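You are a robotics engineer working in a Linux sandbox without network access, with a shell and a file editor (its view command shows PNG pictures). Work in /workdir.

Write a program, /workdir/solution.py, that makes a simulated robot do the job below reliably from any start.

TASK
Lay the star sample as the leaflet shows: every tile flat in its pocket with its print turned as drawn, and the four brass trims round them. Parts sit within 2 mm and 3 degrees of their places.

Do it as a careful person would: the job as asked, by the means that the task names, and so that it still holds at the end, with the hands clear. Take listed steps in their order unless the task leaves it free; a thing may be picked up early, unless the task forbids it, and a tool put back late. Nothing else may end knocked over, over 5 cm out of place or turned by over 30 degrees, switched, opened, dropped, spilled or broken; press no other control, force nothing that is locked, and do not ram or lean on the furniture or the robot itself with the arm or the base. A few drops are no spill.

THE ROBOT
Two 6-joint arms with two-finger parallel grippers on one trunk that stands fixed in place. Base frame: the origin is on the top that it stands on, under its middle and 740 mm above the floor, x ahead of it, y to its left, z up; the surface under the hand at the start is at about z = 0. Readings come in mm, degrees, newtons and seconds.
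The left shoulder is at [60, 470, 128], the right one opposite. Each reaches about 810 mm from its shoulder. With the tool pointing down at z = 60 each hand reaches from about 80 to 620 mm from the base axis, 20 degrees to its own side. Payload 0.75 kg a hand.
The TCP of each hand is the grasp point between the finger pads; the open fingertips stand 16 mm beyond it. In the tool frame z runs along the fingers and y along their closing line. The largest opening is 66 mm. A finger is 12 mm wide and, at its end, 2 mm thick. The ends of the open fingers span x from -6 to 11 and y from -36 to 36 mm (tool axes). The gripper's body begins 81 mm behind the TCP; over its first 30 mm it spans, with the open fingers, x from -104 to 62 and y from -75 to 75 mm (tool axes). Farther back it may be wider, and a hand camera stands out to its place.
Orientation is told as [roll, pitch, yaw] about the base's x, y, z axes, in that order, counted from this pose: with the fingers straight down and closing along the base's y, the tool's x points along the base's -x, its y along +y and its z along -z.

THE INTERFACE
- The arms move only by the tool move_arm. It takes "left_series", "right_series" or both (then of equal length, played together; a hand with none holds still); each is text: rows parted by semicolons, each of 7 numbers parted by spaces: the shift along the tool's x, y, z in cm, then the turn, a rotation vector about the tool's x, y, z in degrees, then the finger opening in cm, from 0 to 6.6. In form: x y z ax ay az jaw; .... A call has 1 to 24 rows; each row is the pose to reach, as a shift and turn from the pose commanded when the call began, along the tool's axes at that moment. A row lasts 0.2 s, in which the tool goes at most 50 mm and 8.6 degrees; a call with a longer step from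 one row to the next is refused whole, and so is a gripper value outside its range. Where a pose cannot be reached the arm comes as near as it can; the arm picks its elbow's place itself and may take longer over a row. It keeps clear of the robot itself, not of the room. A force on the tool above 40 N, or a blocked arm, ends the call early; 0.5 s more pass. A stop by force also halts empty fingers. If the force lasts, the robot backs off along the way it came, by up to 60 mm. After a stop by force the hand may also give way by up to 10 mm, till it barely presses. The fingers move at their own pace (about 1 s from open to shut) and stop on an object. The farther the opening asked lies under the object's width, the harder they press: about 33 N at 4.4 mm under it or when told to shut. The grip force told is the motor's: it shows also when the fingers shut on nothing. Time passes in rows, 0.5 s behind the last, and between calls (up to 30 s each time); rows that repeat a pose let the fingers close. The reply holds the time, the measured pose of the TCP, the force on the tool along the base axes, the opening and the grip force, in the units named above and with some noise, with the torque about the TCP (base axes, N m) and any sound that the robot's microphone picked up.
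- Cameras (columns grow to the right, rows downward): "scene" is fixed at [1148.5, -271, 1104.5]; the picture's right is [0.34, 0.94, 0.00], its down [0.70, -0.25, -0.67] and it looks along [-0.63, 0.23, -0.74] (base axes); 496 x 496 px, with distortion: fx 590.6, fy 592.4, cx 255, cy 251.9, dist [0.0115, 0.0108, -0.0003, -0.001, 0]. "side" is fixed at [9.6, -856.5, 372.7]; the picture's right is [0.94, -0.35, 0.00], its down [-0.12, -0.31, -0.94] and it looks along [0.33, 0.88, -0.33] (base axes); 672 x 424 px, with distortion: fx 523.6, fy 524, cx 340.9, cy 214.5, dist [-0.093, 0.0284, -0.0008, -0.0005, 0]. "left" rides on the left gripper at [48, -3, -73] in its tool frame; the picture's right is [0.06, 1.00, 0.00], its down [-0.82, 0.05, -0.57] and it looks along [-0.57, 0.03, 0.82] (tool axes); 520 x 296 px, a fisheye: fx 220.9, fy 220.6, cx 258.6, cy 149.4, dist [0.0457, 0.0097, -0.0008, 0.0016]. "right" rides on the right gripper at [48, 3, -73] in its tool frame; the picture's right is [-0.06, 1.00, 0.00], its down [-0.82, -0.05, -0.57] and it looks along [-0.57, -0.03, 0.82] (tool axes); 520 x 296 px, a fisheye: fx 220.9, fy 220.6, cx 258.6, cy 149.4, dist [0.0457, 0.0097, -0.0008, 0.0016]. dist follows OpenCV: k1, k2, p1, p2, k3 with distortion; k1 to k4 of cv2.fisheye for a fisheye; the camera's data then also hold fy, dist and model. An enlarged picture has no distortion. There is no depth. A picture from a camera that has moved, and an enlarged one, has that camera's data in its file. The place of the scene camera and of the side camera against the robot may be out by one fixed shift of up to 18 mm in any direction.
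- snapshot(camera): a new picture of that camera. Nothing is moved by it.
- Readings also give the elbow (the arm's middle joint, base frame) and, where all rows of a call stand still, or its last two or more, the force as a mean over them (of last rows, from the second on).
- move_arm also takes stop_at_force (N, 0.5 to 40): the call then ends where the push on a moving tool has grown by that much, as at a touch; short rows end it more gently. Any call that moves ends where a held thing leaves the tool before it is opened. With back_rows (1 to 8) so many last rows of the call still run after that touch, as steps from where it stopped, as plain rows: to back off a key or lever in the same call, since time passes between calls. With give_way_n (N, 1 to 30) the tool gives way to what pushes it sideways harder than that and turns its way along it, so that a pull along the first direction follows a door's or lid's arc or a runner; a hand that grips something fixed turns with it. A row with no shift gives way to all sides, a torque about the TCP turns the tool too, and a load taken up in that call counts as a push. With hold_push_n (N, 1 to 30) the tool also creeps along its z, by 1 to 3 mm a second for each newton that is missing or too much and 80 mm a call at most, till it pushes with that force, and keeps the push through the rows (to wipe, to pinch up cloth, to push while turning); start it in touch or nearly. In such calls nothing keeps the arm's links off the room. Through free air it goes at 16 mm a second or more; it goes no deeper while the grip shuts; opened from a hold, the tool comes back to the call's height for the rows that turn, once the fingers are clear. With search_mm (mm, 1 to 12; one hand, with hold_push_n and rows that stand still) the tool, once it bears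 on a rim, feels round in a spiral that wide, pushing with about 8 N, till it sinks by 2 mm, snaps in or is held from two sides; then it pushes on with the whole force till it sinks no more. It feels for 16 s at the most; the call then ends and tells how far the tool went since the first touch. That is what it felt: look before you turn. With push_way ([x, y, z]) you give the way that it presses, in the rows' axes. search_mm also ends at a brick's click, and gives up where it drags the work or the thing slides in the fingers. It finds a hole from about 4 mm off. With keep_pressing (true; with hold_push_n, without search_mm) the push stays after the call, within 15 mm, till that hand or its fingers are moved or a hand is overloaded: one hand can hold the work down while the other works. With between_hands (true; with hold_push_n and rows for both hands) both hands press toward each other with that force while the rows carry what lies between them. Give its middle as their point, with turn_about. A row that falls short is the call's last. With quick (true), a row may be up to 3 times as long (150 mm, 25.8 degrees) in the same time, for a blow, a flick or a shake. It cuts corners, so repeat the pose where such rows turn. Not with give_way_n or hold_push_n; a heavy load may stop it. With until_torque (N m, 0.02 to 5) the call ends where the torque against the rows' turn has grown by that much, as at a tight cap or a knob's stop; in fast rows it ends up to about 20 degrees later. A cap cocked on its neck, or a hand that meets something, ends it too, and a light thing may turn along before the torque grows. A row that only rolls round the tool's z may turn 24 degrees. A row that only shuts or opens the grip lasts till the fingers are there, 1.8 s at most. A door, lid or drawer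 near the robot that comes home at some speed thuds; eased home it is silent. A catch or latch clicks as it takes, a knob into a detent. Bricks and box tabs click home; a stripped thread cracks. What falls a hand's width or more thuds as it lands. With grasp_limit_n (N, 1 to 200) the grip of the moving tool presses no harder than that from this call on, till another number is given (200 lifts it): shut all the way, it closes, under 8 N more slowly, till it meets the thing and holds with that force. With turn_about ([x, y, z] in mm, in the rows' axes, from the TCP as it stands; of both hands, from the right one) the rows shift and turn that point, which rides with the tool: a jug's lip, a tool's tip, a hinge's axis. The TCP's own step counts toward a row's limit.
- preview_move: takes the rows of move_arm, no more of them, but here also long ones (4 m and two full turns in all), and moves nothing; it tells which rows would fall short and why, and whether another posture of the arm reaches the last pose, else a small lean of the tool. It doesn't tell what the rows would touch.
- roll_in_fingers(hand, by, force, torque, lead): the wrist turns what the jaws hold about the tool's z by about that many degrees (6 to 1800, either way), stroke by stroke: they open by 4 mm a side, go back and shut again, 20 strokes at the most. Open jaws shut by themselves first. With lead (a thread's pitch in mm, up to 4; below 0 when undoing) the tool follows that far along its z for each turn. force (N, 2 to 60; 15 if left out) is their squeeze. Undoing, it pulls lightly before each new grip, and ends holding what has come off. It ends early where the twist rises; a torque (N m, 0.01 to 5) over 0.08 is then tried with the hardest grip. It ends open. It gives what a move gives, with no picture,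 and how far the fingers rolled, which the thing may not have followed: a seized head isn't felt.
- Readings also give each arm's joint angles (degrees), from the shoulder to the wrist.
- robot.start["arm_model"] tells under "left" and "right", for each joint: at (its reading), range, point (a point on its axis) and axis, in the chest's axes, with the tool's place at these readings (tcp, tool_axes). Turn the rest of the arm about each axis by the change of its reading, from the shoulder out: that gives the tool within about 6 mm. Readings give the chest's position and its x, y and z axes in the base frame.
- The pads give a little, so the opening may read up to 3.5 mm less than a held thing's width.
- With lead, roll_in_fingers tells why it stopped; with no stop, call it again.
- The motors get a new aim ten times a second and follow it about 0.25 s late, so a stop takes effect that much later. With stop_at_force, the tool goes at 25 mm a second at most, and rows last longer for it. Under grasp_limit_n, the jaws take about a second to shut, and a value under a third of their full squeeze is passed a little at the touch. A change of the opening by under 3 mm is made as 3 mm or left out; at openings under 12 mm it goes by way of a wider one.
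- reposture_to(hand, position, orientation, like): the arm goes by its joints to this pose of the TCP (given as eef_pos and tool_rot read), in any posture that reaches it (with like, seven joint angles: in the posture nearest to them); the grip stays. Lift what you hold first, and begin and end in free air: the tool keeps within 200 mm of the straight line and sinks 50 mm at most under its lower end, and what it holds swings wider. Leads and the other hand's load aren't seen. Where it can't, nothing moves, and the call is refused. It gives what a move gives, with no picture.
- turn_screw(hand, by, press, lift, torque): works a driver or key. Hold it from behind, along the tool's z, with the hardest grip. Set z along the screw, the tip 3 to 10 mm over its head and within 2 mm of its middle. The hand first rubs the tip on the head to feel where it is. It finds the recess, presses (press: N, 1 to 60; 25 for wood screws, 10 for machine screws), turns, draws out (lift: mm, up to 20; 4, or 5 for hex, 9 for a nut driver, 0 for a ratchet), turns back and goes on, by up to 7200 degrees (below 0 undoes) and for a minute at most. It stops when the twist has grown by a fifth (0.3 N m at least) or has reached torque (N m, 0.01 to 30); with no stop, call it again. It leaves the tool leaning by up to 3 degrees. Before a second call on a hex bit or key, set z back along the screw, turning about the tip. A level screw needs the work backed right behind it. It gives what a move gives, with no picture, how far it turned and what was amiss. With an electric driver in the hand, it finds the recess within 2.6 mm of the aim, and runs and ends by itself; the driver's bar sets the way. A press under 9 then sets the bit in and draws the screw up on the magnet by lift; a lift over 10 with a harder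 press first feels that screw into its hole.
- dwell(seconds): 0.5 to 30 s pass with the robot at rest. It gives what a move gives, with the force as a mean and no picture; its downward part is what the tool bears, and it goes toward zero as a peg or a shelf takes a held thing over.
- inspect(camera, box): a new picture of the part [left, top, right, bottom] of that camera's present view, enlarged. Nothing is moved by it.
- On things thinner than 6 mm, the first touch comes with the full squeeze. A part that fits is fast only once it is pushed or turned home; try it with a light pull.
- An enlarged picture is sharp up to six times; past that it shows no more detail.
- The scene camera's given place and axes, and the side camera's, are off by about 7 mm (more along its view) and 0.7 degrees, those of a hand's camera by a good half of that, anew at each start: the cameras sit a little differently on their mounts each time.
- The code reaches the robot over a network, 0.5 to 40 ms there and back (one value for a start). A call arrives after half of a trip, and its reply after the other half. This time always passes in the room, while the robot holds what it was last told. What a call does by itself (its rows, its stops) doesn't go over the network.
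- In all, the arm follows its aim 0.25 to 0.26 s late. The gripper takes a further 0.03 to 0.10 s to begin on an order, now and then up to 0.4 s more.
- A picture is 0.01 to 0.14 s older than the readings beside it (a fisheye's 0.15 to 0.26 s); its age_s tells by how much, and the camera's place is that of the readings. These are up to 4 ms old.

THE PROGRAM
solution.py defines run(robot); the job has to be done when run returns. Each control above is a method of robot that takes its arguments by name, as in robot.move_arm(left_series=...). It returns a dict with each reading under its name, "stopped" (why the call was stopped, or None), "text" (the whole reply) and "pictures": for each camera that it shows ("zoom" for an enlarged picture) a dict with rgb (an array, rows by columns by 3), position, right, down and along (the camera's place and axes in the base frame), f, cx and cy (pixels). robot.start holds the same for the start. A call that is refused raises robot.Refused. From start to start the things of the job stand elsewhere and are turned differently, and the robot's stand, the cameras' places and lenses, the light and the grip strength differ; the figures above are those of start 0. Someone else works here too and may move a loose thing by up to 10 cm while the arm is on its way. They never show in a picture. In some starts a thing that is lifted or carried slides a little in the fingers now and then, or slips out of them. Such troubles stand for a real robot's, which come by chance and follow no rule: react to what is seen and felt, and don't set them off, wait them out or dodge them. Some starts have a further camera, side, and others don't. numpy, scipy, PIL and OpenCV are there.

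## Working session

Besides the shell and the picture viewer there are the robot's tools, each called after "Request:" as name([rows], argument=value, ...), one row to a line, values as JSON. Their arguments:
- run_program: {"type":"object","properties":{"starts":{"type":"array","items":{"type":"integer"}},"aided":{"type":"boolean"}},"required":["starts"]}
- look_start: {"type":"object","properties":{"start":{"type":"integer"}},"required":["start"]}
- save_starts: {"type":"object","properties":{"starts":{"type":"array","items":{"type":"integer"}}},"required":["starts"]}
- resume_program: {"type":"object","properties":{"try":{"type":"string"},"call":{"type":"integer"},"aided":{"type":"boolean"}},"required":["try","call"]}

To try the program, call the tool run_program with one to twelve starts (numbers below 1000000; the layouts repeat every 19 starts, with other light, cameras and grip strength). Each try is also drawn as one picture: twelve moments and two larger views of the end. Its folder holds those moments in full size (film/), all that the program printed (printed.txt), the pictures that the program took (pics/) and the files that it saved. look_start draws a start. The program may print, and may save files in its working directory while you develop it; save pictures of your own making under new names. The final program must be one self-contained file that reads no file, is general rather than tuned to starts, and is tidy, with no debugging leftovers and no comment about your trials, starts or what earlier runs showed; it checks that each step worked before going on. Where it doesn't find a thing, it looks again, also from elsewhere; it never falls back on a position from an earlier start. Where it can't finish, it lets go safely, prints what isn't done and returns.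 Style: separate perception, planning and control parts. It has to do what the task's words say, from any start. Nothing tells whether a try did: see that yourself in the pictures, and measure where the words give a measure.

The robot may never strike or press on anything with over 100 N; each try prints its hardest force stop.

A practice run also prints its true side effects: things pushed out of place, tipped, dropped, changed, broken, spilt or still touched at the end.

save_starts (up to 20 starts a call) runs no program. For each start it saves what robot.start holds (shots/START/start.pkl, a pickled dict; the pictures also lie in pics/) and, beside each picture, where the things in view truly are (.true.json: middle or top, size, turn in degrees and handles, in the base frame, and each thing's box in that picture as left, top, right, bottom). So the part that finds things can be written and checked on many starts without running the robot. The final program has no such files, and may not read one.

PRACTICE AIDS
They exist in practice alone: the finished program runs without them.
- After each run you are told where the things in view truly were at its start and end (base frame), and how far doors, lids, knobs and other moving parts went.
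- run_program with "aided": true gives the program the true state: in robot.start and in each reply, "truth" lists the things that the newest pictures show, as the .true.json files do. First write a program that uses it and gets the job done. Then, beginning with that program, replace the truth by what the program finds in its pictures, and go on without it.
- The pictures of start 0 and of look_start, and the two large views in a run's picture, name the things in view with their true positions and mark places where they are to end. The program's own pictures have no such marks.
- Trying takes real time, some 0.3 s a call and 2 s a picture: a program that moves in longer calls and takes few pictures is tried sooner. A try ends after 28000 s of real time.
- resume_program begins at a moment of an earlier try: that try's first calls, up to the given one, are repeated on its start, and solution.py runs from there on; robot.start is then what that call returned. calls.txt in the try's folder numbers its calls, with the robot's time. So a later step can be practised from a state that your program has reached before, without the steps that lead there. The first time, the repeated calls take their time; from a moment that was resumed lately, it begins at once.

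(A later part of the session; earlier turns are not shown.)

```bash
cd /workdir; cat src/d_find.py
```

```text
# ======================================================================================================
# Perception: finding things in a picture
# ======================================================================================================

class Plan:
    """A picture redrawn as the plan of one level: rows run along the base's x, columns along its y."""

    def __init__(self, view, level, middle, half, step, others=()):
        self.step = step
        ticks = np.arange(-half, half + step / 2, step)
        self.points = np.stack(np.meshgrid(middle[0] + ticks, middle[1] + ticks, [level], indexing="ij"), -1)[:, :, 0]
        self.rgb = view.sample(view.project(self.points))
        self.seen = view.shows(self.points, view.cover(others), level + 2.5)

    def stencil(self, half, yaw):
        """The coordinates, in axes turned by yaw, of the cells of a square patch."""
        ticks = np.arange(-int(half / self.step), int(half / self.step) + 1) * self.step
        x, y = np.meshgrid(ticks, ticks, indexing="ij")
        c, s = np.cos(np.radians(yaw)), np.sin(np.radians(yaw))
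        return c * x + s * y, c * y - s * x

    def summed(self, values, kernel):
        return cv2.filter2D((values * self.seen).astype(np.float32), -1, kernel.astype(np.float32),
                            borderType=cv2.BORDER_CONSTANT)

    def peaks(self, score, least, apart):
        """The cells where score is at least least and the highest within apart, the best first."""
        size = 2 * int(apart / self.step) + 1
        cells = np.argwhere((score >= least) & (score == cv2.dilate(score, np.ones((size, size), np.uint8))))
        return sorted(map(tuple, cells), key=lambda cell: -score[cell])


def grid_guess(view, middle=(300.0, 0.0)):
    """The rough pose of the grid's green rim in a picture from high above, or None."""
    plan = Plan(view, RIM_TOP, middle, 300.0, 3.0)
    green = (plan.rgb[..., 1] - plan.rgb[..., ::2].max(2)) / (plan.rgb.mean(2) + 12) > 0.1
    yaws, scores = np.arange(-44.0, 45.0, 2.0), []
    for yaw in yaws:
        x, y = plan.stencil(200.0, yaw)
        ring = np.exp(-0.5 * ((np.maximum(abs(x), abs(y)) - (RIM_INNER + RIM_OUTER) / 2) / 9.0) ** 2)
        scores.append(plan.summed(green, ring / ring.sum()))
    turn, row, column = np.unravel_index(np.argmax(scores), np.shape(scores))
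    if scores[turn][row, column] < 0.12:
        return None
    return pose((*plan.points[row, column, :2], 0.0), (0, 0, yaws[turn]))


def locate_grid(view, places, parts):
    """The pose of the grid, with these parts at these places in it, or None; the view's tool is fitted to it."""
    guess = grid_guess(view)
    if guess is None:
        return None
    believed, grid = view.tool, Thing("grid", guess)
    others = [Thing(part.kind, guess @ place) for part, place in zip(parts, places)]
    fit(view, [grid], (20, 14, 10, 6), tool=spread_of(30, 5), others=others, paints=["rim"])
    if fit(view, [grid], (5, 3, 2), tool=spread_of(30, 5), others=others)[grid].share() < 0.5:
        return None
    place = believed @ inverse(view.tool) @ guess
    place = pose((*place[:2, 3], 0), (0, 0, yaw_of(place)))
    view.tool = place @ inverse(guess) @ view.tool
    return place


def fit_fingers(views):
    """How the camera's mount has to be corrected for the fingers to show where they do, or None."""
    view = copy.copy(views[-1])
    view.tool, view.riders, view.rgb = np.eye(4), [], np.mean([each.rgb for each in views], 0)
    found = []
    for depth in (0.0, -8.0, 8.0):
        fingers = Thing("fingers", pose(depth * view.mount[:3, 2]), finger_shape(view.opening))
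        found.append(fit(view, [fingers], narrowing(35), free={fingers: spread_of(14.0, 0.85)})[fingers])
    best = max(found, key=Edges.share)
    return inverse(best.thing.pose) if best.share() > 0.75 else None


def colour_votes(rgb):
    """For navy, light (white or pale blue) and yellow: per cell, +1 where it has that colour and -1 where not."""
    blue, green = -yellowness(rgb), np.log((rgb[..., 1] + 6) / (rgb[..., 0] + 6))
    navy = np.clip((blue - 0.14) / 0.04, -1, 1)
    light = np.minimum(-navy, np.clip(np.minimum(blue + 0.1, 0.16 - green) / 0.03, -1, 1))
    return navy, light, np.clip((-0.45 - blue) / 0.1, -1, 1)


def tile_guesses(plan):
    """Rough tiles, wherever the plan shows a tile's print."""
    navy, light, yellow = colour_votes(plan.rgb)
    labels, scores = [], []
    for yaw in np.arange(0.0, 360.0, 7.5):
        x, y = plan.stencil(36.0, yaw)
        face = np.maximum(abs(x), abs(y)) < 23.5
        bright, dark = face & (x + y > 2), face & (x + y < -2)
        dark_score = plan.summed(navy, dark / dark.sum())
        for kind, votes in (("point", light), ("centre", yellow)):
            bright_score = plan.summed(votes, bright / bright.sum())
            labels.append((kind, yaw))
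            scores.append(np.minimum(bright_score, dark_score) / 2 + (bright_score + dark_score) / 4)
        if yaw < 90:
            reach = np.maximum(abs(x), abs(y)) + 2.6 * np.minimum(abs(x), abs(y))
            star, ground = reach < 16, face & (reach > 25)
            star_score, ground_score = plan.summed(navy, star / star.sum()), plan.summed(light, ground / ground.sum())
            labels.append(("corner", yaw))
            scores.append(np.minimum(star_score + 0.2, ground_score) / 2 + (star_score + ground_score) / 4)
    best, guesses = np.argmax(scores, 0), []
    for cell in plan.peaks(np.max(scores, 0), 0.27, 24.0):
        kind, yaw = labels[best[cell]]
        tile = Thing(kind, pose(plan.points[cell] - (0, 0, TILE_HEIGHT), (0, 0, yaw)))
        if all(np.linalg.norm(tile.position - other.position) > 35 for other in guesses):
            guesses.append(tile)
    return guesses


def refine_loose(view, thing, others, reaches, shift, turn):
    """Fit a thing that lies about where it is believed to; returns its Edges. A trim's roll does not show."""
    spread = spread_of(shift, (0.3 if thing.kind == "trim" else turn, turn, turn), thing.pose[:3, :3])
    return fit(view, [thing], reaches, free={thing: spread}, others=others)[thing]


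def pixels_per_mm(view, point):
    return view.focus / max(view.in_camera(np.asarray(point, float))[2], 40.0)


def shows_print(view, tile):
    """Whether the two colours of a tile's print differ as they should, as far as they show."""
    if tile.kind == "trim":
        return True
    cover = view.cover([])
    light, navy = (face_colour(view, tile, paint, cover, 1.0) for paint in ("light", "navy"))
    if light is None or navy is None:
        return True
    contrast = yellowness(light) - yellowness(navy)
    return contrast > 0.6 if tile.kind == "centre" else 0 < contrast < 0.9


def is_same(a, b):
    """Whether two sightings can be of one tile that has not moved."""
    turn = wrapped(yaw_of(a.pose) - yaw_of(b.pose), 90.0 if a.kind == "corner" else 360.0)
    return a.kind == b.kind and np.linalg.norm((a.position - b.position)[:2]) < 22 and abs(turn) < 15


def tipped(tile, tilt):
    """Copies of a tile, tipped by that angle about the middle of its top, in eight directions."""
    turns = [pose(turn=carry(pose(turn=way * UP), (tilt, 0, 0))) for way in range(0, 360, 45)]
    return [Thing(tile.kind, tile.pose @ pose(TILE_HEIGHT * UP) @ turn @ pose(-TILE_HEIGHT * UP)) for turn in turns]


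def agreement(edges):
    return edges.share() + edges.share(0.6)


def fit_tile(view, guess):
    """The tile that a guess stands for, or None. If it does not plainly lie flat, it may lean any way."""
    reaches, fits = [max(2.5, pixels_per_mm(view, guess.position) * reach) for reach in (5, 4, 2.5, 1.5, 1)], []
    for tile in (guess, *tipped(guess, 30)):
        leans = tile is not guess
        edges = refine_loose(view, tile, [], reaches, 12.0, 15.0 if leans else 6.0)
        found, facing = edges.in_place(), unit(view.camera[:3, 3] - tile.position) @ tile.pose[:3, 2]
        sides = (np.bincount(tile.shape.edge[found[tile.shape.square[found]]]) > 6).sum()
        in_full_view = edges.expected > 0.9 * len(tile.shape.point) and facing > 0.5
        if sides >= 3 and (in_full_view and edges.share() > 0.67 if leans else edges.share() > 0.6):
            fits.append((agreement(edges) - 0.2 * leans, tile))
            if not leans and edges.share() > 0.78:
                break
    return max(fits, key=lambda each: each[0])[1] if fits else None


def track(view, part, others, reach):
    """The Edges of a copy of a part, fitted within reach mm; a tile that matches poorly may be tipped a little."""
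    reaches = narrowing(reach * pixels_per_mm(view, carry(view.tool, FINGERTIP) * (1, 1, 0) + UP * part.top))
    edges = refine_loose(view, copy.copy(part), others, reaches, reach, 4.0)
    if part.kind == "trim" or edges.share() > 0.78:
        return edges
    best = max((refine_loose(view, tile, others, reaches, reach, 8.0) for tile in tipped(part, 10)), key=agreement)
    return best if agreement(best) > agreement(edges) + 0.25 else edges


def find_tiles(view, middle, half, laid=()):
    """The tiles that a picture shows round middle, apart from the laid ones."""
    tiles = []
    for guess in tile_guesses(Plan(view, FLOOR + TILE_HEIGHT, middle, half, 2.0)):
        tile = None if any(is_same(guess, part) for part in laid) else fit_tile(view, guess)
        if tile and not any(is_same(tile, part) for part in (*laid, *tiles)):
            tiles.append(tile)
    return tiles


def misfit(view, part, place, others):
    """How far a part's upper corners show from those of its place, along and across it; inf if it does not show."""
    reaches = narrowing(4 * pixels_per_mm(view, part.position))
    edges = refine_loose(view, part, others, reaches, 3.0, 4.0)
    if edges.share(1.6) < 0.6 or not (shows_ends(edges, others) if part.kind == "trim" else shows_print(view, part)):
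        return np.full(2, np.inf)
    upper, camera = part.shape.corners[part.shape.corners[:, 2] > 0], carry(inverse(place), view.camera[:3, 3])
    rays = carry(inverse(place) @ part.pose, upper) - camera
    return np.abs(camera + rays * (upper - camera)[:, 2:] / rays[:, 2:] - upper).max(0)[:2]


def bar_guesses(view, middle, half, known=()):
    """The rough poses of the long yellow bars round middle, apart from the yellow of the known trims and tiles."""
    plan = Plan(view, BOARD_TOP + TRIM_HEIGHT / 2, middle, half, 3.0)
    votes, guesses = colour_votes(plan.rgb)[2], []
    yellow = [part for part in known if part.kind == "trim"]
    yellow += [Thing(part.kind, part.pose, SHAPES["light half"]) for part in known if part.kind == "centre"]
    votes[~view.shows(plan.points, view.cover(yellow, margin=2), 1.0)] = 0
    yaws = np.arange(-90.0, 90.0, 1.5)
    bars = [(abs(x) < TRIM_LENGTH / 2) * np.exp(-0.5 * (y / 3.0) ** 2)
            for x, y in (plan.stencil(TRIM_LENGTH / 2, yaw) for yaw in yaws)]
    while len(guesses) < 4:
        scores = np.array([plan.summed(votes, bar / bar.sum()) for bar in bars])
        turn, row, column = np.unravel_index(scores.argmax(), scores.shape)
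        if scores[turn, row, column] < 0.35:
            break
        guesses.append(pose(plan.points[row, column], (0, 0, yaws[turn])))
        local = np.abs(carry(inverse(guesses[-1]), plan.points))
        votes[(local[..., 0] < TRIM_LENGTH / 2 + 20) & (local[..., 1] < 17) & (votes > 0)] = -0.2
    return guesses


def outline_score(view, trim, others):
    """How much brass a trim's outline takes in beside the other trims, less all else that cannot hide it; in pixels."""
    inside = (view.cover([trim], margin=0) > 0) & (view.cover([each for each in others if each.kind == "trim"], 1) == 0)
    votes = colour_votes(view.rgb[inside])[2]
    return votes[(votes > 0) | (view.cover(others, margin=0)[inside] < trim.bottom + 4.5)].sum()


def shows_ends(edges, others):
    """Whether each end of a trim was found in place, or else meets another trim."""
    trim, found = edges.thing, edges.in_place()
    ends = trim.shape.point[found[np.abs(trim.shape.along[found, 0]) < 0.9], 0]
    mitres = {sign: carry(trim.pose, [(sign * TRIM_RADIUS, 0, TRIM_HEIGHT / 2)]) for sign in (1, -1)}
    return all((sign * ends > 0).sum() > 2 or any(other.kind == "trim" and other.distance(mitre) < 3 for other in others)
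               for sign, mitre in mitres.items())


def identify_trim(straight, slanted, guess, others):
    """The trim that best explains a yellow bar in a view from straight above and a slanted one, or None.

    It may have rolled to any angle and lie low, high or sloping, but not inside the other things.
    """
    camera, fits = straight.camera[:3, 3], []
    between_views = spread_of(1.5, 0.3) if straight.landmarks and slanted.landmarks else spread_of(5.0, 1.0)
    reaches = [max(2.5, pixels_per_mm(straight, guess[:3, 3]) * reach) for reach in (10, 7, 4, 2.5, 1.5, 1)]
    ways = [*itertools.product((0, 180), (0, 30, -30, 60, -60)), (0, 90), (0, -90)]
    for (flip, roll), (level, slope) in itertools.product(ways, ((14, 0), (30, 0), (22, 7), (22, -7))):
        middle = camera + (guess[:3, 3] - camera) * (level - camera[2]) / (guess[2, 3] - camera[2])
        place = pose(middle, (0, 0, yaw_of(guess) + flip)) @ pose(turn=(0, slope, 0))
        trim, view = Thing("trim", place @ pose(turn=(roll, 0, 0)) @ pose(-TRIM_HEIGHT / 2 * UP)), copy.copy(slanted)
        give = spread_of(12.0, (6.0 if roll % 90 else 0.3, 3.0, 3.0), place[:3, :3])
        edges = fit(view, [trim], reaches, between_views, {trim: give}, others, also=[straight])[trim]
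        trim.spread, both = edges.spread, [find_edges(straight, [trim], others, 2.5)[trim], edges]
        score = sum(outline_score(each.view, trim, others) * (1 + each.share() + 0.15 * shows_ends(each, others)) for each in both)
        core = carry(trim.pose, np.linspace((-105, 0, 9), (105, 0, 9), 15))
        fits.append((score * (0.9 if roll % 90 else 1) * (0.5 if any(other.distance(core) < 3 for other in others) else 1), both))
    identify_trim.fits = fits
    edges = max(fits, key=lambda each: each[0])[1][0]
    return edges.thing if edges.share(1.6) > 0.55 and shows_ends(edges, others) else None
```

View /workdir/view/a.png

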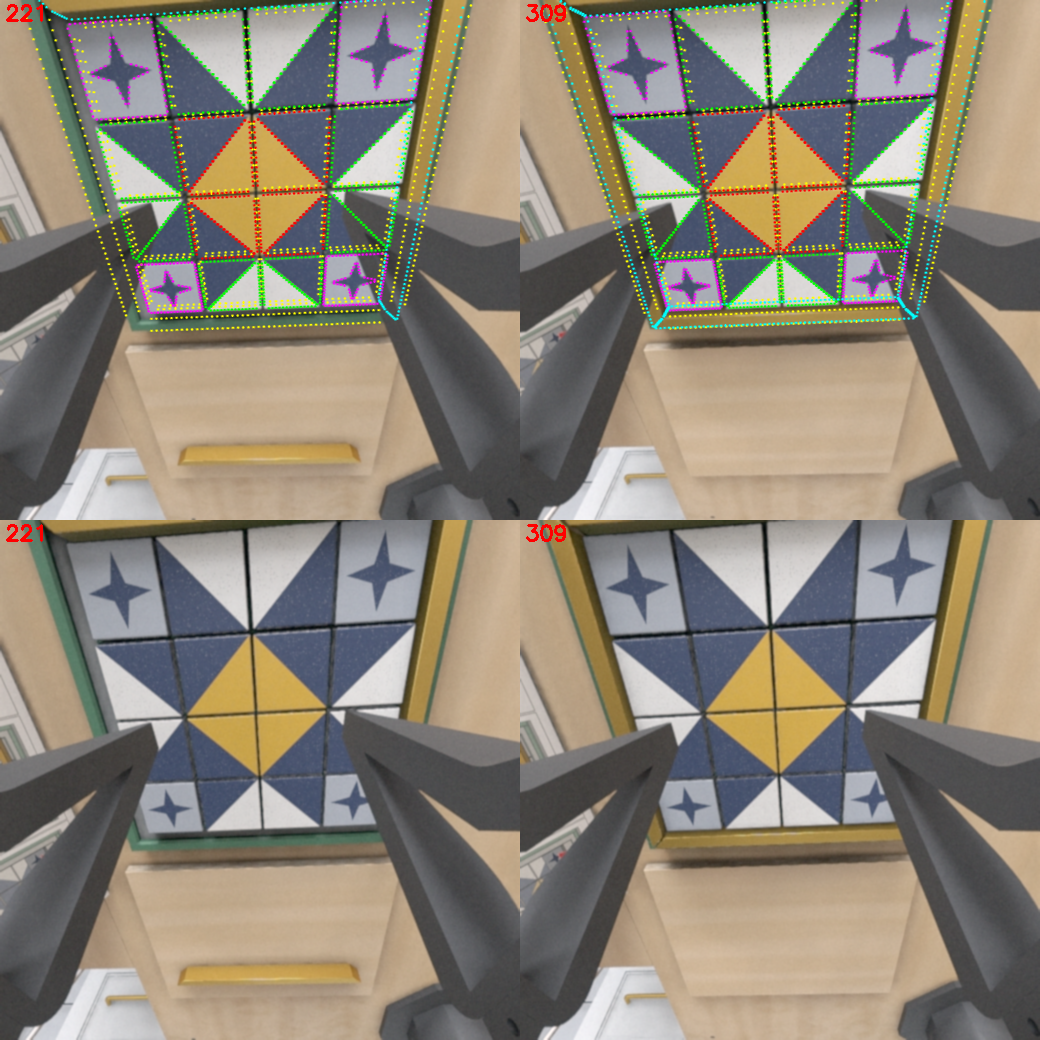

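```bash
cd /workdir; cat src/i_hands.py src/j_job.py
```

```text
# ======================================================================================================
# Control: taking parts and laying them
# ======================================================================================================

class Hands:
    """What the hands do with one part, steered by their cameras."""

    def __init__(self, bench):
        self.bench = bench

    def servo(self, arm, sight, aim, tolerance, hover=0.0, capture=np.inf, tries=14):
        """Look and nudge in turn till the fingertips are at aim(); the tolerance widens as the tries go by.

        The hand stays hover mm above that while it is farther off to the side, or turned more, than capture.
        """
        tolerance, hovers, held_up = np.array(tolerance, float), True, 0
        for count in range(tries):
            self.note = ''
            sight()
            miss = arm.miss(aim())
            dbg('      miss', miss, self.note)
            if (np.abs(miss) <= tolerance * (1 + count / tries)).all():
                return
            if np.abs(miss).max() > 30:
                raise Mishap("the hand is far from where it should be")
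            held_up = held_up + 1 if miss[2] < -3 and not hovers else 0
            if held_up == 3:
                raise Mishap("the hand has come down on something")
            hovers = (np.abs(miss[[0, 1, 5]]) >= capture).any()
            arm.nudge(aim(), tolerance, hover * hovers)
        raise Mishap("the hand does not settle")

    def sight_part(self, arm, part, box, reach):
        """Correct a loose part's pose from a new picture; reach is how many mm it may be off."""
        bench, view, before = self.bench, arm.look(box), part.pose
        if bench.on_grid(part):
            bench.sight_grid(arm, view, others=[part])
        edges = track(view, part, [thing for thing in bench.loose + bench.laid if thing is not part], reach)
        seen, moved = edges.thing, np.linalg.norm(edges.thing.middle - part.middle)
        if edges.share(1.8) < 0.55 or moved > 2.5 * reach or not shows_print(view, seen):
            dbg('lost part %.2f' % edges.share(1.8), twist_between(before, seen.pose))
            raise Mishap(f"a {part.kind} part is not where it was")
        part.spread = part.spread + spread_of(reach / 9, reach / 30)
        part.learn(seen.pose, edges.spread)
        if part.kind != "trim" and tilt_of(part.pose) < 4:
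            part.learn(aligned(part.pose, UP), spread_of(100.0, (0.4, 0.4, 100.0)))
        self.note = 'part %.2f seen %s -> %s z %.1f tilt %.1f' % (edges.share(1.8), twist_between(before, seen.pose), twist_between(before, part.pose)[[0, 1, 2]], part.bottom, tilt_of(part.pose))

    def sight_load(self, arm):
        """Measure how the part sits in the fingers; returns the view, in which the part hides what is behind it."""
        if not arm.holds:
            raise Mishap("the part is not in the fingers")
        load = arm.load
        view = arm.look(WIDE if load.part.kind == "trim" else CLOSE)
        for reach, give in ((8, 2.0), (30, 6.0)):
            seen = Thing(load.part.kind, view.tool @ load.pose)
            spread = spread_of((2 * give, 1.0, 2 * give), (0.5, give, 1.0), view.tool[:3, :3])
            edges = fit(view, [seen], narrowing(reach), free={seen: spread})[seen]
            if edges.share(1.8) > 0.55:
                break
        else:
            dbg('held', edges.share(1.8))
            raise Mishap("the part cannot be made out in the fingers")
        part = load.known.carried(view.tool)
        if not part.learn(seen.pose, edges.spread):
            dbg('SLID', twist_between(load.known.pose, inverse(view.tool) @ part.pose))
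            load.known = part.carried(inverse(view.tool))
        load.pose = inverse(view.tool) @ part.pose
        self.note = 'held %.2f seen %s -> %s' % (edges.share(1.8), twist_between(load.known.pose, inverse(view.tool) @ seen.pose), twist_between(load.known.pose, load.pose)[[0, 1, 2, 4]])
        view.riders.append(carry(load.pose, part.shape.corners))
        return view

    def sight_both(self, arm, loose):
        view = self.sight_load(arm)
        self.bench.sight_grid(arm, view, loose)
        self.note += ' ' + view.note

    def take(self, arm, grasp):
        """Pick up a loose part; a trim's end is looked at first, to tell where its middle is."""
        bench, part = self.bench, grasp.part
        is_trim, height = part.kind == "trim", max(TRAVEL_HEIGHT, part.top + 30)
        if is_trim:
            bench.travel(arm, at_least(grasp.end_view, height), FULL_OPENING)
            self.sight_part(arm, part, CLOSE, 10.0)
            dbg('   end', self.note)
        bench.travel(arm, at_height(grasp.tool, height + 5), FULL_OPENING)
        self.sight_part(arm, part, WIDE, 4.0 if is_trim else 7.0)
        dbg('   above', self.note)
        if grasp.make_room(bench.obstacles) == np.inf:
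            raise Mishap("there is no room for the fingers")
        arm.opening = grasp.opening
        arm.move(backed(grasp.tool, grasp.depth + 7), pace=15)
        self.servo(arm, lambda: self.sight_part(arm, part, WIDE if is_trim else CLOSE, 3.0), lambda: grasp.tool,
                   (1.5, min(1.5, grasp.gap / 2.5), 1.1, 1.6, 1.6, 0.8 if is_trim else 1.5),
                   hover=grasp.depth + 5, capture=(4, max(grasp.gap - 3, 1.0), 3))
        self.close_on(arm, grasp)
        bench.loose.remove(part)
        arm.move(raised(arm.tool, 4), at_height(arm.tool, height), pace=12)
        self.sight_load(arm)
        dbg('   lifted', self.note)

    def close_on(self, arm, grasp):
        arm.grip(max(grasp.breadth - 10, 0))
        arm.load = Load(grasp, arm.tool)
        dbg('   gripped', arm.width, arm.load.pose[:3, 3], np.sqrt(np.diag(arm.load.known.spread)), arm.force)
        if not arm.holds:
            self.let_go(arm, grasp.opening)
            raise Mishap("the fingers did not close on the part as they should")

    def let_go(self, arm, opening):
        arm.load.part.pose, arm.load = arm.tool @ arm.load.pose, None
        arm.grip(opening)

    def put(self, arm, place):
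        """Let the held part go just over a place in the grid, with the fingertips clear of the laid tiles."""
        bench, part = self.bench, arm.load.part

        def aim(outward=0.0, bottom=RIM_TOP + 1):
            tool = bench.grid.pose @ place @ pose((0, outward, bottom - FLOOR)) @ inverse(arm.load.pose)
            return at_least(tool, TILE_TOP + 2.2)

        def sight(loose=0.6):
            self.sight_both(arm, loose)
        bench.travel(arm, at_least(aim(), TRAVEL_HEIGHT))
        sight(1.5)
        dbg('   over', self.note)
        if part.kind == "trim":
            self.lower_trim(arm, sight, aim)
        else:
            arm.move(raised(aim(), 10), pace=12)
            self.servo(arm, sight, aim, (0.55, 0.55, 1.3, 1.5, 1.5, 0.6), 9.0, (2.2, 2.2, 1.5))
        self.let_go(arm, arm.load.breadth + 10)
        part.pose = bench.grid.pose @ place
        bench.rise(arm, TRAVEL_HEIGHT)

    def lower_trim(self, arm, sight, aim):
        """Bring the held trim down into its channel, anew if it catches on the rib or the rim.

        It comes down outside its place, where the mitres of its neighbours leave it more room. In the channel it
        is eased against the rim, as it would stay leaning on the rib's sloping side.
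        """
        arm.move(raised(aim(4.0), 17), pace=12)
        self.servo(arm, sight, lambda: aim(4.0, RIM_TOP + 3.5), (1.2, 1.2, 1.5, 1.5, 0.6, 0.4), 14.0, (2.2, 2.2, 0.8))
        for _ in range(3):
            self.servo(arm, sight, lambda: aim(0.7), (0.7, 0.7, 1.5, 1.5, 0.6, 0.3))
            for outward in (0.7, 0.7, 2.2):
                arm.nudge(aim(outward, FLOOR), np.array([1.0, 0.9, 1.0, 1.8, 0.6, 0.35]))
                sight()
                dbg('      pushed', arm.miss(aim(0.0, FLOOR)), self.note, 'bottom %.1f' % (arm.tool @ arm.load.pose)[2, 3], arm.force)
            if arm.miss(aim(0.0, FLOOR))[2] > -1.6:
                return

    def set_down(self, arm):
        """Let the held part go just over its refuge; it is a loose part again."""
        load, part, tolerance = arm.load, arm.load.part, np.array([2.5, 2.5, 1.3, 2.0, 1.5, 2.0])
        tool = raised(load.refuge, load.floor + 2.5 - carry(load.refuge @ load.pose, part.shape.corners)[:, 2].min())
        self.bench.travel(arm, at_least(tool, TRAVEL_HEIGHT))
        arm.move(raised(tool, 7), pace=12)
        for _ in range(4):
            if (np.abs(arm.miss(tool)) > tolerance).any():
                arm.nudge(tool, tolerance)
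        self.let_go(arm, load.opening)
        part.pose, part.spread, part.rough = raised(part.pose, -2.5), spread_of(6.0, 6.0), part.kind == "trim"
        self.bench.loose.append(part)
        self.bench.rise(arm, TRAVEL_HEIGHT)

    def move_aside(self, arm, grasp, spot):
        self.take(arm, grasp)
        arm.load.refuge, arm.load.floor = grasp.tool_over(spot), spot[2, 3]
        self.set_down(arm)

    def stand_up(self, giver, first, meeting, taker, second, spot):
        """Roll a lying trim upright by passing it from hand to hand over the grid, by which both hands steer."""
        bench, trim = self.bench, first.part
        self.take(giver, first)
        bench.travel(giver, meeting @ inverse(giver.load.pose))
        self.sight_both(giver, 2.0)
        dbg('   meeting', self.note)
        trim.pose, trim.spread, second.part = giver.tool @ giver.load.pose, spread_of(1.5, 1.0), trim

        def sight(loose=0.8):
            view = taker.look()
            bench.sight_grid(taker, view, loose, others=[trim, hand_of(giver)])
            self.note = view.note
        try:
            taker.drift, taker.opening = np.zeros(6), second.opening
            taker.move(backed(second.tool, 90), backed(second.tool, 35))
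            sight(2.0)
            dbg('   taker', self.note)
            taker.move(backed(second.tool, second.depth + 7), pace=12)
            self.servo(taker, sight, lambda: second.tool, (2.5, 1.2, 1.3, 1.6, 1.2, 1.0), second.depth + 5, (5, 3.5, 3))
            self.close_on(taker, second)
            taker.load.refuge, taker.load.floor, bench.busy = second.tool_over(spot), spot[2, 3], taker
            self.let_go(giver, first.opening)
        finally:
            free = giver if taker.load else taker
            free.move(backed(free.tool, 60), pace=15)
            bench.park(free)
        self.sight_load(taker)
        dbg('   passed', self.note)
        self.set_down(taker)

    def lies_right(self, part, place, view):
        self.bench.sight_grid(self.bench.busy, view, others=[part])
        off = misfit(view, part, place, self.bench.laid)
        dbg('   misfit', off, twist_between(np.eye(4), inverse(place) @ part.pose), view.note)
        return (off < ((3.2, 2.0) if part.kind == "trim" else 1.35)).all()

    def settle(self, part, place, glance):
        """Whether a part lies flat in a place; a tile that rests on a rib there is drawn off it.

        With glance, a tile is first looked at from where the busy hand is. A trim is looked at from over the
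        tiles, since it gleams from straight above and mirrors the rim from outside.
        """
        bench = self.bench
        if part.kind == "trim":
            return self.lies_right(part, place, bench.view_down(place, side=-1, aside=-60.0))
        if glance and self.lies_right(part, place, bench.busy.look(CLOSE)):
            return True
        for tries_left in (3, 2, 1, 0):
            if self.lies_right(part, place, bench.view_down(place, CLOSE, height=170.0, yaws=(0, 90, 180, 270))):
                return True
            if not tries_left or not is_near(part.pose, place):
                return False
            self.coax(part, place)

    def coax(self, tile, place):
        """Press lightly on a tile and draw it toward its pocket, on past it by what the arm gives."""
        dbg('COAX')
        bench, way = self.bench, twist_between(tile.pose, place) * (1, 1, 0, 0, 0, 1)
        choice = best_press(bench.busy_first, tile.pose)
        if choice is None:
            raise Mishap("a tile on a rib is out of reach")
        arm, tool = choice
        bench.travel(arm, at_height(tool, TRAVEL_HEIGHT), 24.0)
        bench.sight_grid(arm, arm.look(), others=[tile])
        pressing = at_height(tool, TILE_TOP - 1.5)
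        arm.move(raised(pressing, 12), pace=12)
        arm.move(pressing, pace=3)
        dbg('   pressed', arm.miss(pressing), arm.force)
        arm.move(twisted(pressing, 1.2 * way + np.r_[3 * unit(way[:3]), 0, 0, 0]), pace=1.5)
        dbg('   drawn', arm.miss(pressing), arm.force)
        bench.rise(arm, TRAVEL_HEIGHT)
        tile.pose = twisted(tile.pose, twist_between(tile.pose, place) / 2)


# ======================================================================================================
# The job: the leaflet's steps in their order, and what to do after a mishap
# ======================================================================================================

class Job:
    """Fills the slots step by step. After a mishap it looks where the part in hand has got to and takes that first."""

    ROUNDS = 30

    def __init__(self, robot):
        self.bench = Bench(robot)
        self.hands = Hands(self.bench)
        self.part = self.first = self.trouble = None

    def open_slots(self):
        return [slot for slot in self.bench.slots if not slot.part]

    def places(self, slot):
        return [self.bench.grid.pose @ place for place in slot.places()]

    def lay_sample(self):
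        self.bench.calibrate()
        self.bench.survey()
        for _ in range(3):
            while self.open_slots():
                step = self.open_slots()[0].step
                self.persist(self.advance, lambda: all(slot.step != step for slot in self.open_slots()))
            self.persist(self.inspect_sample)
            if not self.open_slots():
                return

    def persist(self, action, done=None):
        """Repeat an action till done() holds, or else till it has once gone through; recover after each mishap."""
        for _ in range(self.ROUNDS):
            try:
                if self.trouble:
                    self.recover()
                if not (done and done()):
                    checkpoint(self.bench)
                    action()
                if not done or done():
                    return
            except Mishap as mishap:
                dbg('MISHAP', mishap)
                print(f"Mishap: {mishap}")
                self.trouble, arm = mishap, self.bench.busy
                arm.troubles.append(arm.tool)
                if arm.load:
                    arm.load.part.pose = arm.tool @ arm.load.pose
        raise Mishap("too many tries have failed")

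    def advance(self):
        """Lay one part of the step that is due, or else get one ready for that."""
        bench, kind = self.bench, self.open_slots()[0].kind
        stray = [part for part in bench.loose if bench.on_grid(part) and not part.rough]
        self.first = self.first if self.first in bench.loose else next(iter(stray), None)
        if self.first and self.first.kind != kind:
            parts, tried = [], self.move_aside(self.first)
        else:
            parts, slots = bench.gather(kind), [slot for slot in self.open_slots() if slot.kind == kind]
            lying, upright = ([part for part in parts if on_its_side(part) == side] for side in (True, False))
            pairs = pairings(bench.busy_first, upright, slots, bench.grid.pose, self.first)
            pairs = [(part, slot) for part, slot in pairs if bench.is_clear(part, self.places(slot)[0], 1.0)]
            tried = self.stand_up(lying) or any(step(*pair) for step in (self.lay, self.move_aside) for pair in pairs)
        if not tried:
            self.part = self.first or next(iter(parts), None)
            bench.loose = [part for part in bench.loose if not part.rough]
            raise Mishap(f"no {kind} part can be taken")

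    def lay(self, part, slot):
        """Bring a part to its slot; returns whether there was a way to try that."""
        bench, places = self.bench, self.places(slot)
        choice = best_grasp(bench.arms, part, places, bench.obstacles)
        if not choice:
            return False
        (arm, grasp, k), self.part = choice, part
        dbg(arm.side, slot, 'from', part.position, 'yaw', grasp.yaw, 'lean', grasp.lean, 'gap', grasp.gap, 'shift', grasp.shift, 'slot yaw %.0f' % wrapped(yaw_of(places[k]) + grasp.yaw))
        self.hands.take(arm, grasp)
        self.hands.put(arm, slot.places()[k])
        self.accept(part, slot, places[k], glance=True)
        return True

    def accept(self, part, slot, place, glance=False):
        """Count a part as laid if it lies right in its slot; else it is a loose part, and the first to be taken."""
        bench = self.bench
        bench.loose, slot.part = [each for each in bench.loose if each is not part], None
        if self.hands.settle(part, place, glance):
            slot.part, part.pose, part.rough, self.first = part, place, False, None
        else:
            dbg('NOT SEATED')
            self.first = bench.look_for(part)
        self.part = None

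    def move_aside(self, part, slot=None):
        """Put a part on a free spot, one from which its slot can be reached; returns whether there was a way."""
        bench = self.bench
        spots = [spot for spot in bench.spots(part) if not slot or leads_on(bench.arms, part.kind, spot, self.places(slot))]
        choice = best_grasp(bench.arms, part, spots, bench.obstacles)
        if not choice:
            return False
        (arm, grasp, k), self.part = choice, part
        dbg('ASIDE', arm.side, part.kind, part.position, 'to', spots[k][:3, 3])
        self.hands.move_aside(arm, grasp, spots[k])
        self.first = bench.look_for(part)
        return True

    def stand_up(self, trims):
        """Stand up one of these lying trims; returns whether there was a way to try that."""
        bench = self.bench
        places = [place for slot in self.open_slots() for place in self.places(slot)]
        middle = np.clip(bench.grid.position, (250, -40, 0), (330, 40, 0))
        for trim in trims:
            spots = [spot for spot in bench.spots(trim) if leads_on(bench.arms, "trim", spot, places)]
            choice = best_handover(bench.arms, trim, middle, spots, bench.obstacles)
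            if choice:
                dbg('STAND UP', choice[0].side, trim.position, choice[1].yaw, choice[1].lean, choice[1].gap, 'to', choice[5][:3, 3])
                self.part = trim
                self.hands.stand_up(*choice)
                self.first = bench.look_for(trim)
                return True
        return False

    def inspect_sample(self):
        """Look over the finished sample, and closely at whatever does not plainly lie right."""
        for slot in self.bench.doubtful():
            dbg('DOUBT', slot)
            self.part = slot.part
            self.accept(slot.part, slot, slot.part.pose)

    def recover(self):
        """Put back what is still held, find the grid again if need be, and see where the part in hand is now."""
        bench = self.bench
        bench.free_hands()
        if bench.busy.load:
            self.hands.set_down(bench.busy)
        if isinstance(self.trouble, GridLost):
            bench.find_grid(bench.busy)
        if self.part:
            self.part = self.first = bench.look_for(self.part)
            dbg('FOUND', self.part and (self.part.kind, self.part.middle, round(yaw_of(self.part.pose)), round(tilt_of(self.part.pose))))
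        slots = self.open_slots()
        for slot in (slot for slot in slots if slot.step == slots[0].step):
            for place in self.places(slot):
                if self.part and self.part.kind == slot.kind and is_near(self.part.pose, place):
                    self.accept(self.part, slot, place)
        self.part = self.trouble = None

    def finish(self):
        """Leave the hands empty and clear, and tell what is not done."""
        bench = self.bench
        for _ in range(3):
            try:
                if self.trouble:
                    bench.free_hands()
                if bench.busy and bench.busy.load:
                    self.hands.set_down(bench.busy)
                bench.use(None)
                break
            except Mishap as mishap:
                print(f"The hands are not clear yet: {mishap}")
                self.trouble = mishap
        for slot in self.open_slots():
            print(f"Not done: {slot}")
        if not self.open_slots():
            print("The sample is laid.")


def run(robot):
    job = Job(robot)
    try:
        job.lay_sample()
    except Mishap as mishap:
        print(f"Giving up: {mishap}")
        job.trouble = mishap
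    job.finish()
```

```bash
cd /workdir; cat src/h_bench.py; grep -n "misfit.*inf\|NOT SEATED\|MISHAP" runs/030_start61/dbg.txt | cut -c1-200 | head -20
```

```text
# ======================================================================================================
# Control: looking round and keeping track of what lies where
# ======================================================================================================

class Bench:
    """The two arms and all that is known of the grid, the loose parts and the laid ones."""

    def __init__(self, robot):
        self.arms = [Arm(robot, "left"), Arm(robot, "right")]
        self.grid, self.loose, self.slots = Thing("grid", pose((300, 0, 0))), [], leaflet()
        self.busy, self.boards = None, []

    @property
    def laid(self):
        return [slot.part for slot in self.slots if slot.part]

    @property
    def solids(self):
        """The grid as a block as high as its ribs, and the four sides of its rim."""
        return [Thing("grid", self.grid.pose, SHAPES["block"]),
                *(Thing("grid", self.grid.pose @ pose(turn=yaw * UP), SHAPES["rim"]) for yaw in (0, 90, 180, 270))]

    @property
    def obstacles(self):
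        return [*self.loose, *self.laid, *self.solids]

    @property
    def busy_first(self):
        return sorted(self.arms, key=lambda arm: arm is not self.busy)

    def on_grid(self, part):
        return np.abs(carry(inverse(self.grid.pose) @ part.pose, part.shape.point)[:, :2]).max(1).min() < RIM_OUTER - 3

    def is_clear(self, part, place, margin):
        """Whether a part would keep this far from all other loose ones in that pose."""
        outline = carry(place, part.shape.point)
        return all(other.distance(outline) > margin for other in self.loose if other is not part)

    def spots(self, part):
        """The free poses in which a part can be put down for a while: before or behind the grid, or on a board."""
        away = RIM_OUTER + (35 if part.kind == "trim" else 55)
        middle = np.mean([board[1] for board in self.boards] or [0.0])
        spots = [pose((x, middle, 0), (0, 0, 90)) for x in self.grid.position[0] + (-away, away) if 105 < x < 465]
        spots += [pose((*board, BOARD_TOP)) for board in self.boards]
        block = self.solids[0]
        return [spot @ pose(turn=turn * UP) for spot in spots for turn in (0, 180)
                if self.is_clear(part, spot, 15) and block.distance(carry(spot, part.shape.point) * (1, 1, 0)) > 12]

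    def parking(self, arm):
        return tool_pose((230, arm.outward * 400, 230))

    def use(self, arm):
        """Let this arm (or none) have the bench: the other one goes up and to its own side."""
        if self.busy not in (arm, None):
            self.park(self.busy)
        self.busy = arm

    def park(self, arm):
        self.rise(arm, 130)
        arm.move(self.parking(arm), pace=45)

    def rise(self, arm, height):
        """Bring the fingertips straight up to at least this height, drawing in as far as the reach demands."""
        if fingertip_height(arm.tool) < height - 8:
            joints = arm.chain.drawn_in(twisted(at_height(arm.tool, height), -arm.drift), arm.joints + arm.offsets)
            if joints is None:
                raise Mishap("the hand cannot be raised")
            arm.move(twisted(arm.chain.place(joints), arm.drift), pace=20)

    def travel(self, arm, goal, opening=None):
        """Go to a pose above the work; large turns are made well back from the leaflet."""
        self.use(arm)
        self.rise(arm, TRAVEL_HEIGHT)
        arm.drift, arm.opening, way = np.zeros(6), opening or arm.opening, []
        if abs(arm.joints_for(goal) - arm.joints)[5] > 50 or arm.load and arm.load.part.kind == "trim":
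            way = [pose((370 - tool[0, 3], 0, 0)) @ tool for tool in (arm.tool, goal) if tool[0, 3] > 380]
        arm.move(*way, goal, pace=30 if arm.load else 45)

    def view_from(self, arm, tool, box=WIDE):
        self.travel(arm, tool, FULL_OPENING)
        return arm.look(box)

    def view_down(self, place, box=WIDE, **way):
        """A view from above a place, set right by the grid if the place is on it; the busy arm took it."""
        choice = overhead(self.busy_first, place, **way)
        if choice is None:
            raise Mishap("a place cannot be looked at")
        view = self.view_from(*choice, box)
        if np.abs(carry(inverse(self.grid.pose), place[:3, 3])[:2]).max() < RIM_OUTER:
            view.landmarks = self.sight_grid(self.busy, view, 1.5)
        return view

    def calibrate(self):
        """Find the grid, and learn from several views of it each camera's mount and each arm's joint offsets."""
        for _ in range(4):
            try:
                self.free_hands()
                sightings = [sighting for arm in self.arms for sighting in self.study_grid(arm)]
                self.grid.pose, offsets = joint_offsets(sightings, self.grid.pose)
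                for arm in self.arms:
                    arm.offsets, arm.drift = offsets[arm], np.zeros(6)
                dbg('grid', self.grid.position, yaw_of(self.grid.pose), [a.offsets for a in self.arms], 'worst', np.abs([twist_between(a.chain.place(q + a.offsets), self.grid.pose @ T) for a, q, T in sightings]).max(0))
                first = self.arms[0]
                return self.sight_grid(first, self.view_from(first, tool_pose(self.grid.position + (-80, 80, 110))))
            except Mishap as mishap:
                print(f"Mishap: {mishap}")
        raise Mishap("the grid could not be made out")

    def study_grid(self, arm):
        """Sightings of the grid from four sides; the fingers, seen in all, tell how the camera is mounted."""
        views, joints = [self.find_grid(arm)], [arm.joints]
        floor = carry(self.grid.pose, [slot.pose[:3, 3] for slot in self.slots])
        colour = np.median(views[0].colours(floor, views[0].cover([]), 0.0), 0) * arm.white
        arm.white = colour / colour.mean()
        for x, y, yaw in ((-90, 70, 0), (-10, 40, 90), (40, 80, -120)):
            arm.move(tool_pose(self.grid.position + (x, arm.outward * y, 110), arm.outward * yaw), pace=45)
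            views.append(arm.look())
            joints.append(arm.joints)
        correction = fit_fingers(views)
        if correction is None:
            raise Mishap("the fingers could not be made out")
        arm.mount_error = correction @ arm.mount_error
        views[0].tool = views[0].tool @ inverse(correction)
        for k, view in enumerate(views):
            view.mount = correction @ view.mount
            if k:
                drift = twist_between(arm.chain.place(joints[k - 1]), views[k - 1].tool)
                view.tool = twisted(arm.chain.place(joints[k]), drift)
                self.sight_grid(arm, view, loose=3.0)
        return [(arm, angles, inverse(self.grid.pose) @ view.tool) for angles, view in zip(joints, views)]

    def find_grid(self, arm):
        """Find the grid afresh from high above; what is laid in it goes with it. Returns the view."""
        for x, y, yaw in ((230, 30, 0), (160, 90, 0), (280, 110, -40), (200, -20, 30)):
            view = self.view_from(arm, tool_pose((x, arm.outward * y, 230), arm.outward * yaw))
            place = locate_grid(view, [inverse(self.grid.pose) @ part.pose for part in self.laid], self.laid)
            if place is not None:
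                for part in self.laid:
                    part.pose = place @ inverse(self.grid.pose) @ part.pose
                self.grid.pose = place
                arm.locate(view.tool)
                return view
        raise Mishap("the grid is not in sight")

    def sight_grid(self, arm, view, loose=1.0, others=()):
        """Tell from a view where the tool is against the grid; loose scales how far off it may be.

        Returns the Edges of the grid and of each laid part.
        """
        believed, landmarks = view.tool, [self.grid, *self.laid]
        scale = loose * pixels_per_mm(view, carry(believed, FINGERTIP) * (1, 1, 0) + (0, 0, FLOOR))
        found = fit(view, landmarks, narrowing(max(5 * scale, 5)), spread_of(3 * loose, 0.7 * loose), others=others)
        share = sum(edges.count(2.0) for edges in found.values()) / max(sum(edges.expected for edges in found.values()), 60)
        jump = twist_between(believed @ pose(FINGERTIP), view.tool @ pose(FINGERTIP))
        view.note = 'grid %.2f %s' % (share, jump[[0, 1, 2, 5]])
        if share < 0.5 or np.linalg.norm(jump[:3]) > 9 * loose or np.linalg.norm(jump[3:]) > 2 * loose:
            dbg(view.note)
            raise GridLost("the grid is not where it was")
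        arm.locate(view.tool)
        return found

    def scan(self, view, middle, half):
        """Note the loose parts that a view shows round middle; returns those that were not known yet."""
        new = []
        for tile in find_tiles(view, middle, half, self.laid):
            same = [part for part in self.loose
                    if part.kind == tile.kind and np.linalg.norm((part.position - tile.position)[:2]) < 20]
            self.loose = [part for part in self.loose if part not in same] + [tile]
            new += [] if same else [tile]
        bars = [Thing("trim", raised(bar, -TRIM_HEIGHT / 2), rough=True)
                for bar in bar_guesses(view, middle, half, self.loose + self.laid)]
        self.loose += bars
        return new + bars

    def study_trim(self, trim):
        """Look at a rough trim from above and aslant to tell exactly how it lies; forget it if it is not there."""
        place = pose(trim.middle, (0, 0, yaw_of(trim.pose)))
        for side in (0, 0, 1, -1):
            view, known = self.view_down(place, side=side), [each for each in self.obstacles if not each.rough]
            bars = bar_guesses(view, place[:3, 3], 180, known)
            if not bars:
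                self.loose.remove(trim)
                return
            aimed, place = place, min(bars, key=lambda bar: np.linalg.norm(carry(inverse(place), bar[:3, 3]) * (0.2, 1, 0)))
            trim.pose = raised(place, -TRIM_HEIGHT / 2)
            if (np.abs(carry(inverse(place), aimed[:3, 3])[:2]) < (25, 11)).all():
                slanted = self.view_down(place, aside=SLANT_ASIDE * np.sign(view.tool[:3, 0] @ place[:3, 1]))
                seen = identify_trim(view, slanted, place, known)
                record_study(self, view, slanted, place, known, seen)
                if seen:
                    trim.pose, trim.spread, trim.rough = seen.pose, seen.spread, False
                    self.loose = [part for part in self.loose if not part.rough or trim.distance([part.middle]) > 5]
                    return

    def missing(self, kind):
        wanted = sum(slot.kind == kind and not slot.part for slot in self.slots)
        return wanted - sum(part.kind == kind for part in self.loose)

    def search(self, kinds):
        """Look over the bench, the likeliest places first, till enough parts of these kinds are known."""
        for x, y in ((220, 245), (220, 380), (140, 160), (320, 300), (140, 330), (300, 130), (260, 520), (200, 10)):
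            for arm in self.busy_first:
                if all(self.missing(kind) <= 0 for kind in kinds):
                    return
                spot = np.array([x, self.grid.position[1] + arm.outward * y, 250])
                if strain(arm, tool_pose(spot)) < np.inf:
                    self.scan(self.view_from(arm, tool_pose(spot)), spot + (110, 0, 0), 240)

    def survey(self):
        """Find all the tiles; the middle of those on either side is the middle of a board."""
        self.search(["centre", "point", "corner"])
        for side in (1, -1):
            row = [part.position[:2] for part in self.loose
                   if part.kind != "trim" and side * (part.position - self.grid.position)[1] > 0]
            self.boards += [np.mean(row, 0)] if len(row) > 4 else []

    def gather(self, kind):
        """The loose parts of one kind whose poses are known, looked for first if there are too few."""
        for _ in range(2):
            self.search([kind])
            for part in sorted(self.loose, key=lambda part: stretch(self.busy_first[0], part.pose)):
                if part.kind == kind and part.rough and part in self.loose:
                    self.study_trim(part)
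            if kind != "trim" or self.missing(kind) <= 0:
                break
        return [part for part in self.loose if part.kind == kind and not part.rough]

    def look_for(self, part):
        """Look at where a part was last, from above and from all round; returns what is found anew of its kind near there, or None."""
        self.loose = [each for each in self.loose if each is not part]
        place = pose(part.middle, (0, 0, yaw_of(part.pose)))
        for turn, aside in ((0, 0.0), *((turn, SLANT_ASIDE) for turn in (90, 180, 270, 0))):
            view = self.view_down(place @ pose(turn=turn * UP), aside=aside)
            found = [each for each in self.scan(view, place[:3, 3], 200) if each.kind == part.kind]
            if found:
                found = min(found, key=lambda each: np.linalg.norm(each.middle - part.middle))
                if found.rough:
                    self.study_trim(found)
                return found if found in self.loose else None
        return None

    def doubtful(self):
        """The slots whose parts do not show in their places in views of the whole sample."""
        unseen = [slot for slot in self.slots if slot.part]
        for yaw in (90, 180, -90):
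            if unseen:
                found = self.view_down(self.grid.pose, height=280.0, yaws=(yaw, yaw + 30, yaw - 30)).landmarks
                dbg('   overview', ' '.join('%.2f' % (found[slot.part].count(1.6) / max(found[slot.part].expected, 30)) for slot in unseen))
                unseen = [slot for slot in unseen if found[slot.part].count(1.6) < 0.7 * max(found[slot.part].expected, 30)]
        return unseen

    def free_hands(self):
        """At the start and after a mishap: get both hands up into free air and make sure of what they are commanded."""
        for arm in self.busy_first[::-1]:
            if not arm.holds and arm.load:
                arm.load, arm.opening = None, arm.load.opening
            try:
                self.rise(arm, TRAVEL_HEIGHT + 10)
            except Mishap as mishap:
                print(f"The {arm.side} hand did not rise freely: {mishap}")
            above = at_least(arm.tool, TRAVEL_HEIGHT + 15)
            arm.reseat(above if arm is self.busy and arm.reaches(above) else self.parking(arm))


43:[111 p43 t185] MISHAP stopped in row 9 (left hand): the held thing left the tool; the commanded pose is now the measured one
51:[128 p48 t212] MISHAP stopped in row 8 (left hand): the held thing left the tool; the commanded pose is now the measured one
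85:[198 p75 t319] MISHAP stopped in row 9 (left hand): the held thing left the tool; the commanded pose is now the measured one
188:[400 p159 t595] MISHAP stopped in row 24 (right hand): the held thing left the tool; the commanded pose is now the measured one
253:[550 p221 t840]    misfit [inf inf] [-0.24  0.19  0.19 -0.    0.46 -0.6 ] grid 0.96 [-0.04  0.01 -0.02  0.  ]
254:[550 p221 t840] NOT SEATED
285:[656 p262 t1101] MISHAP no trim part can be taken
330:[771 p309 t1324]    misfit [inf inf] [ 0.  0.  0.  0.  0. -0.] grid 0.95 [-0.05  0.02 -0.02  0.01]
331:[771 p309 t1324] NOT SEATED
356:[823 p333 t1395] MISHAP the hand does not settle
372:[864 p347 t1464] MISHAP the hand has come down on something
381:[891 p354 t1530] MISHAP the fingers did not close on the part as they should
392:[917 p363 t1585] MISHAP the fingers did not close on the part as they should
402:[941 p371 t1638] MISHAP the fingers did not close on the part as they should
414:[969 p381 t1696] MISHAP the fingers did not close on the part as they should
417:[979 p384 t1717] MISHAP no trim part can be taken
433:[1015 p398 t1791] MISHAP the hand has come down on something
444:[1050 p407 t1860] MISHAP stopped in row 4 (right hand): the held thing left the tool; the commanded pose is now the measured one
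478:[1123 p440 t1948]    misfit [inf inf] [ 0.  0.  0.  0.  0. -0.] grid 0.95 [-0.09  0.03  0.08 -0.01]
479:[1123 p440 t1948] NOT SEATED
```

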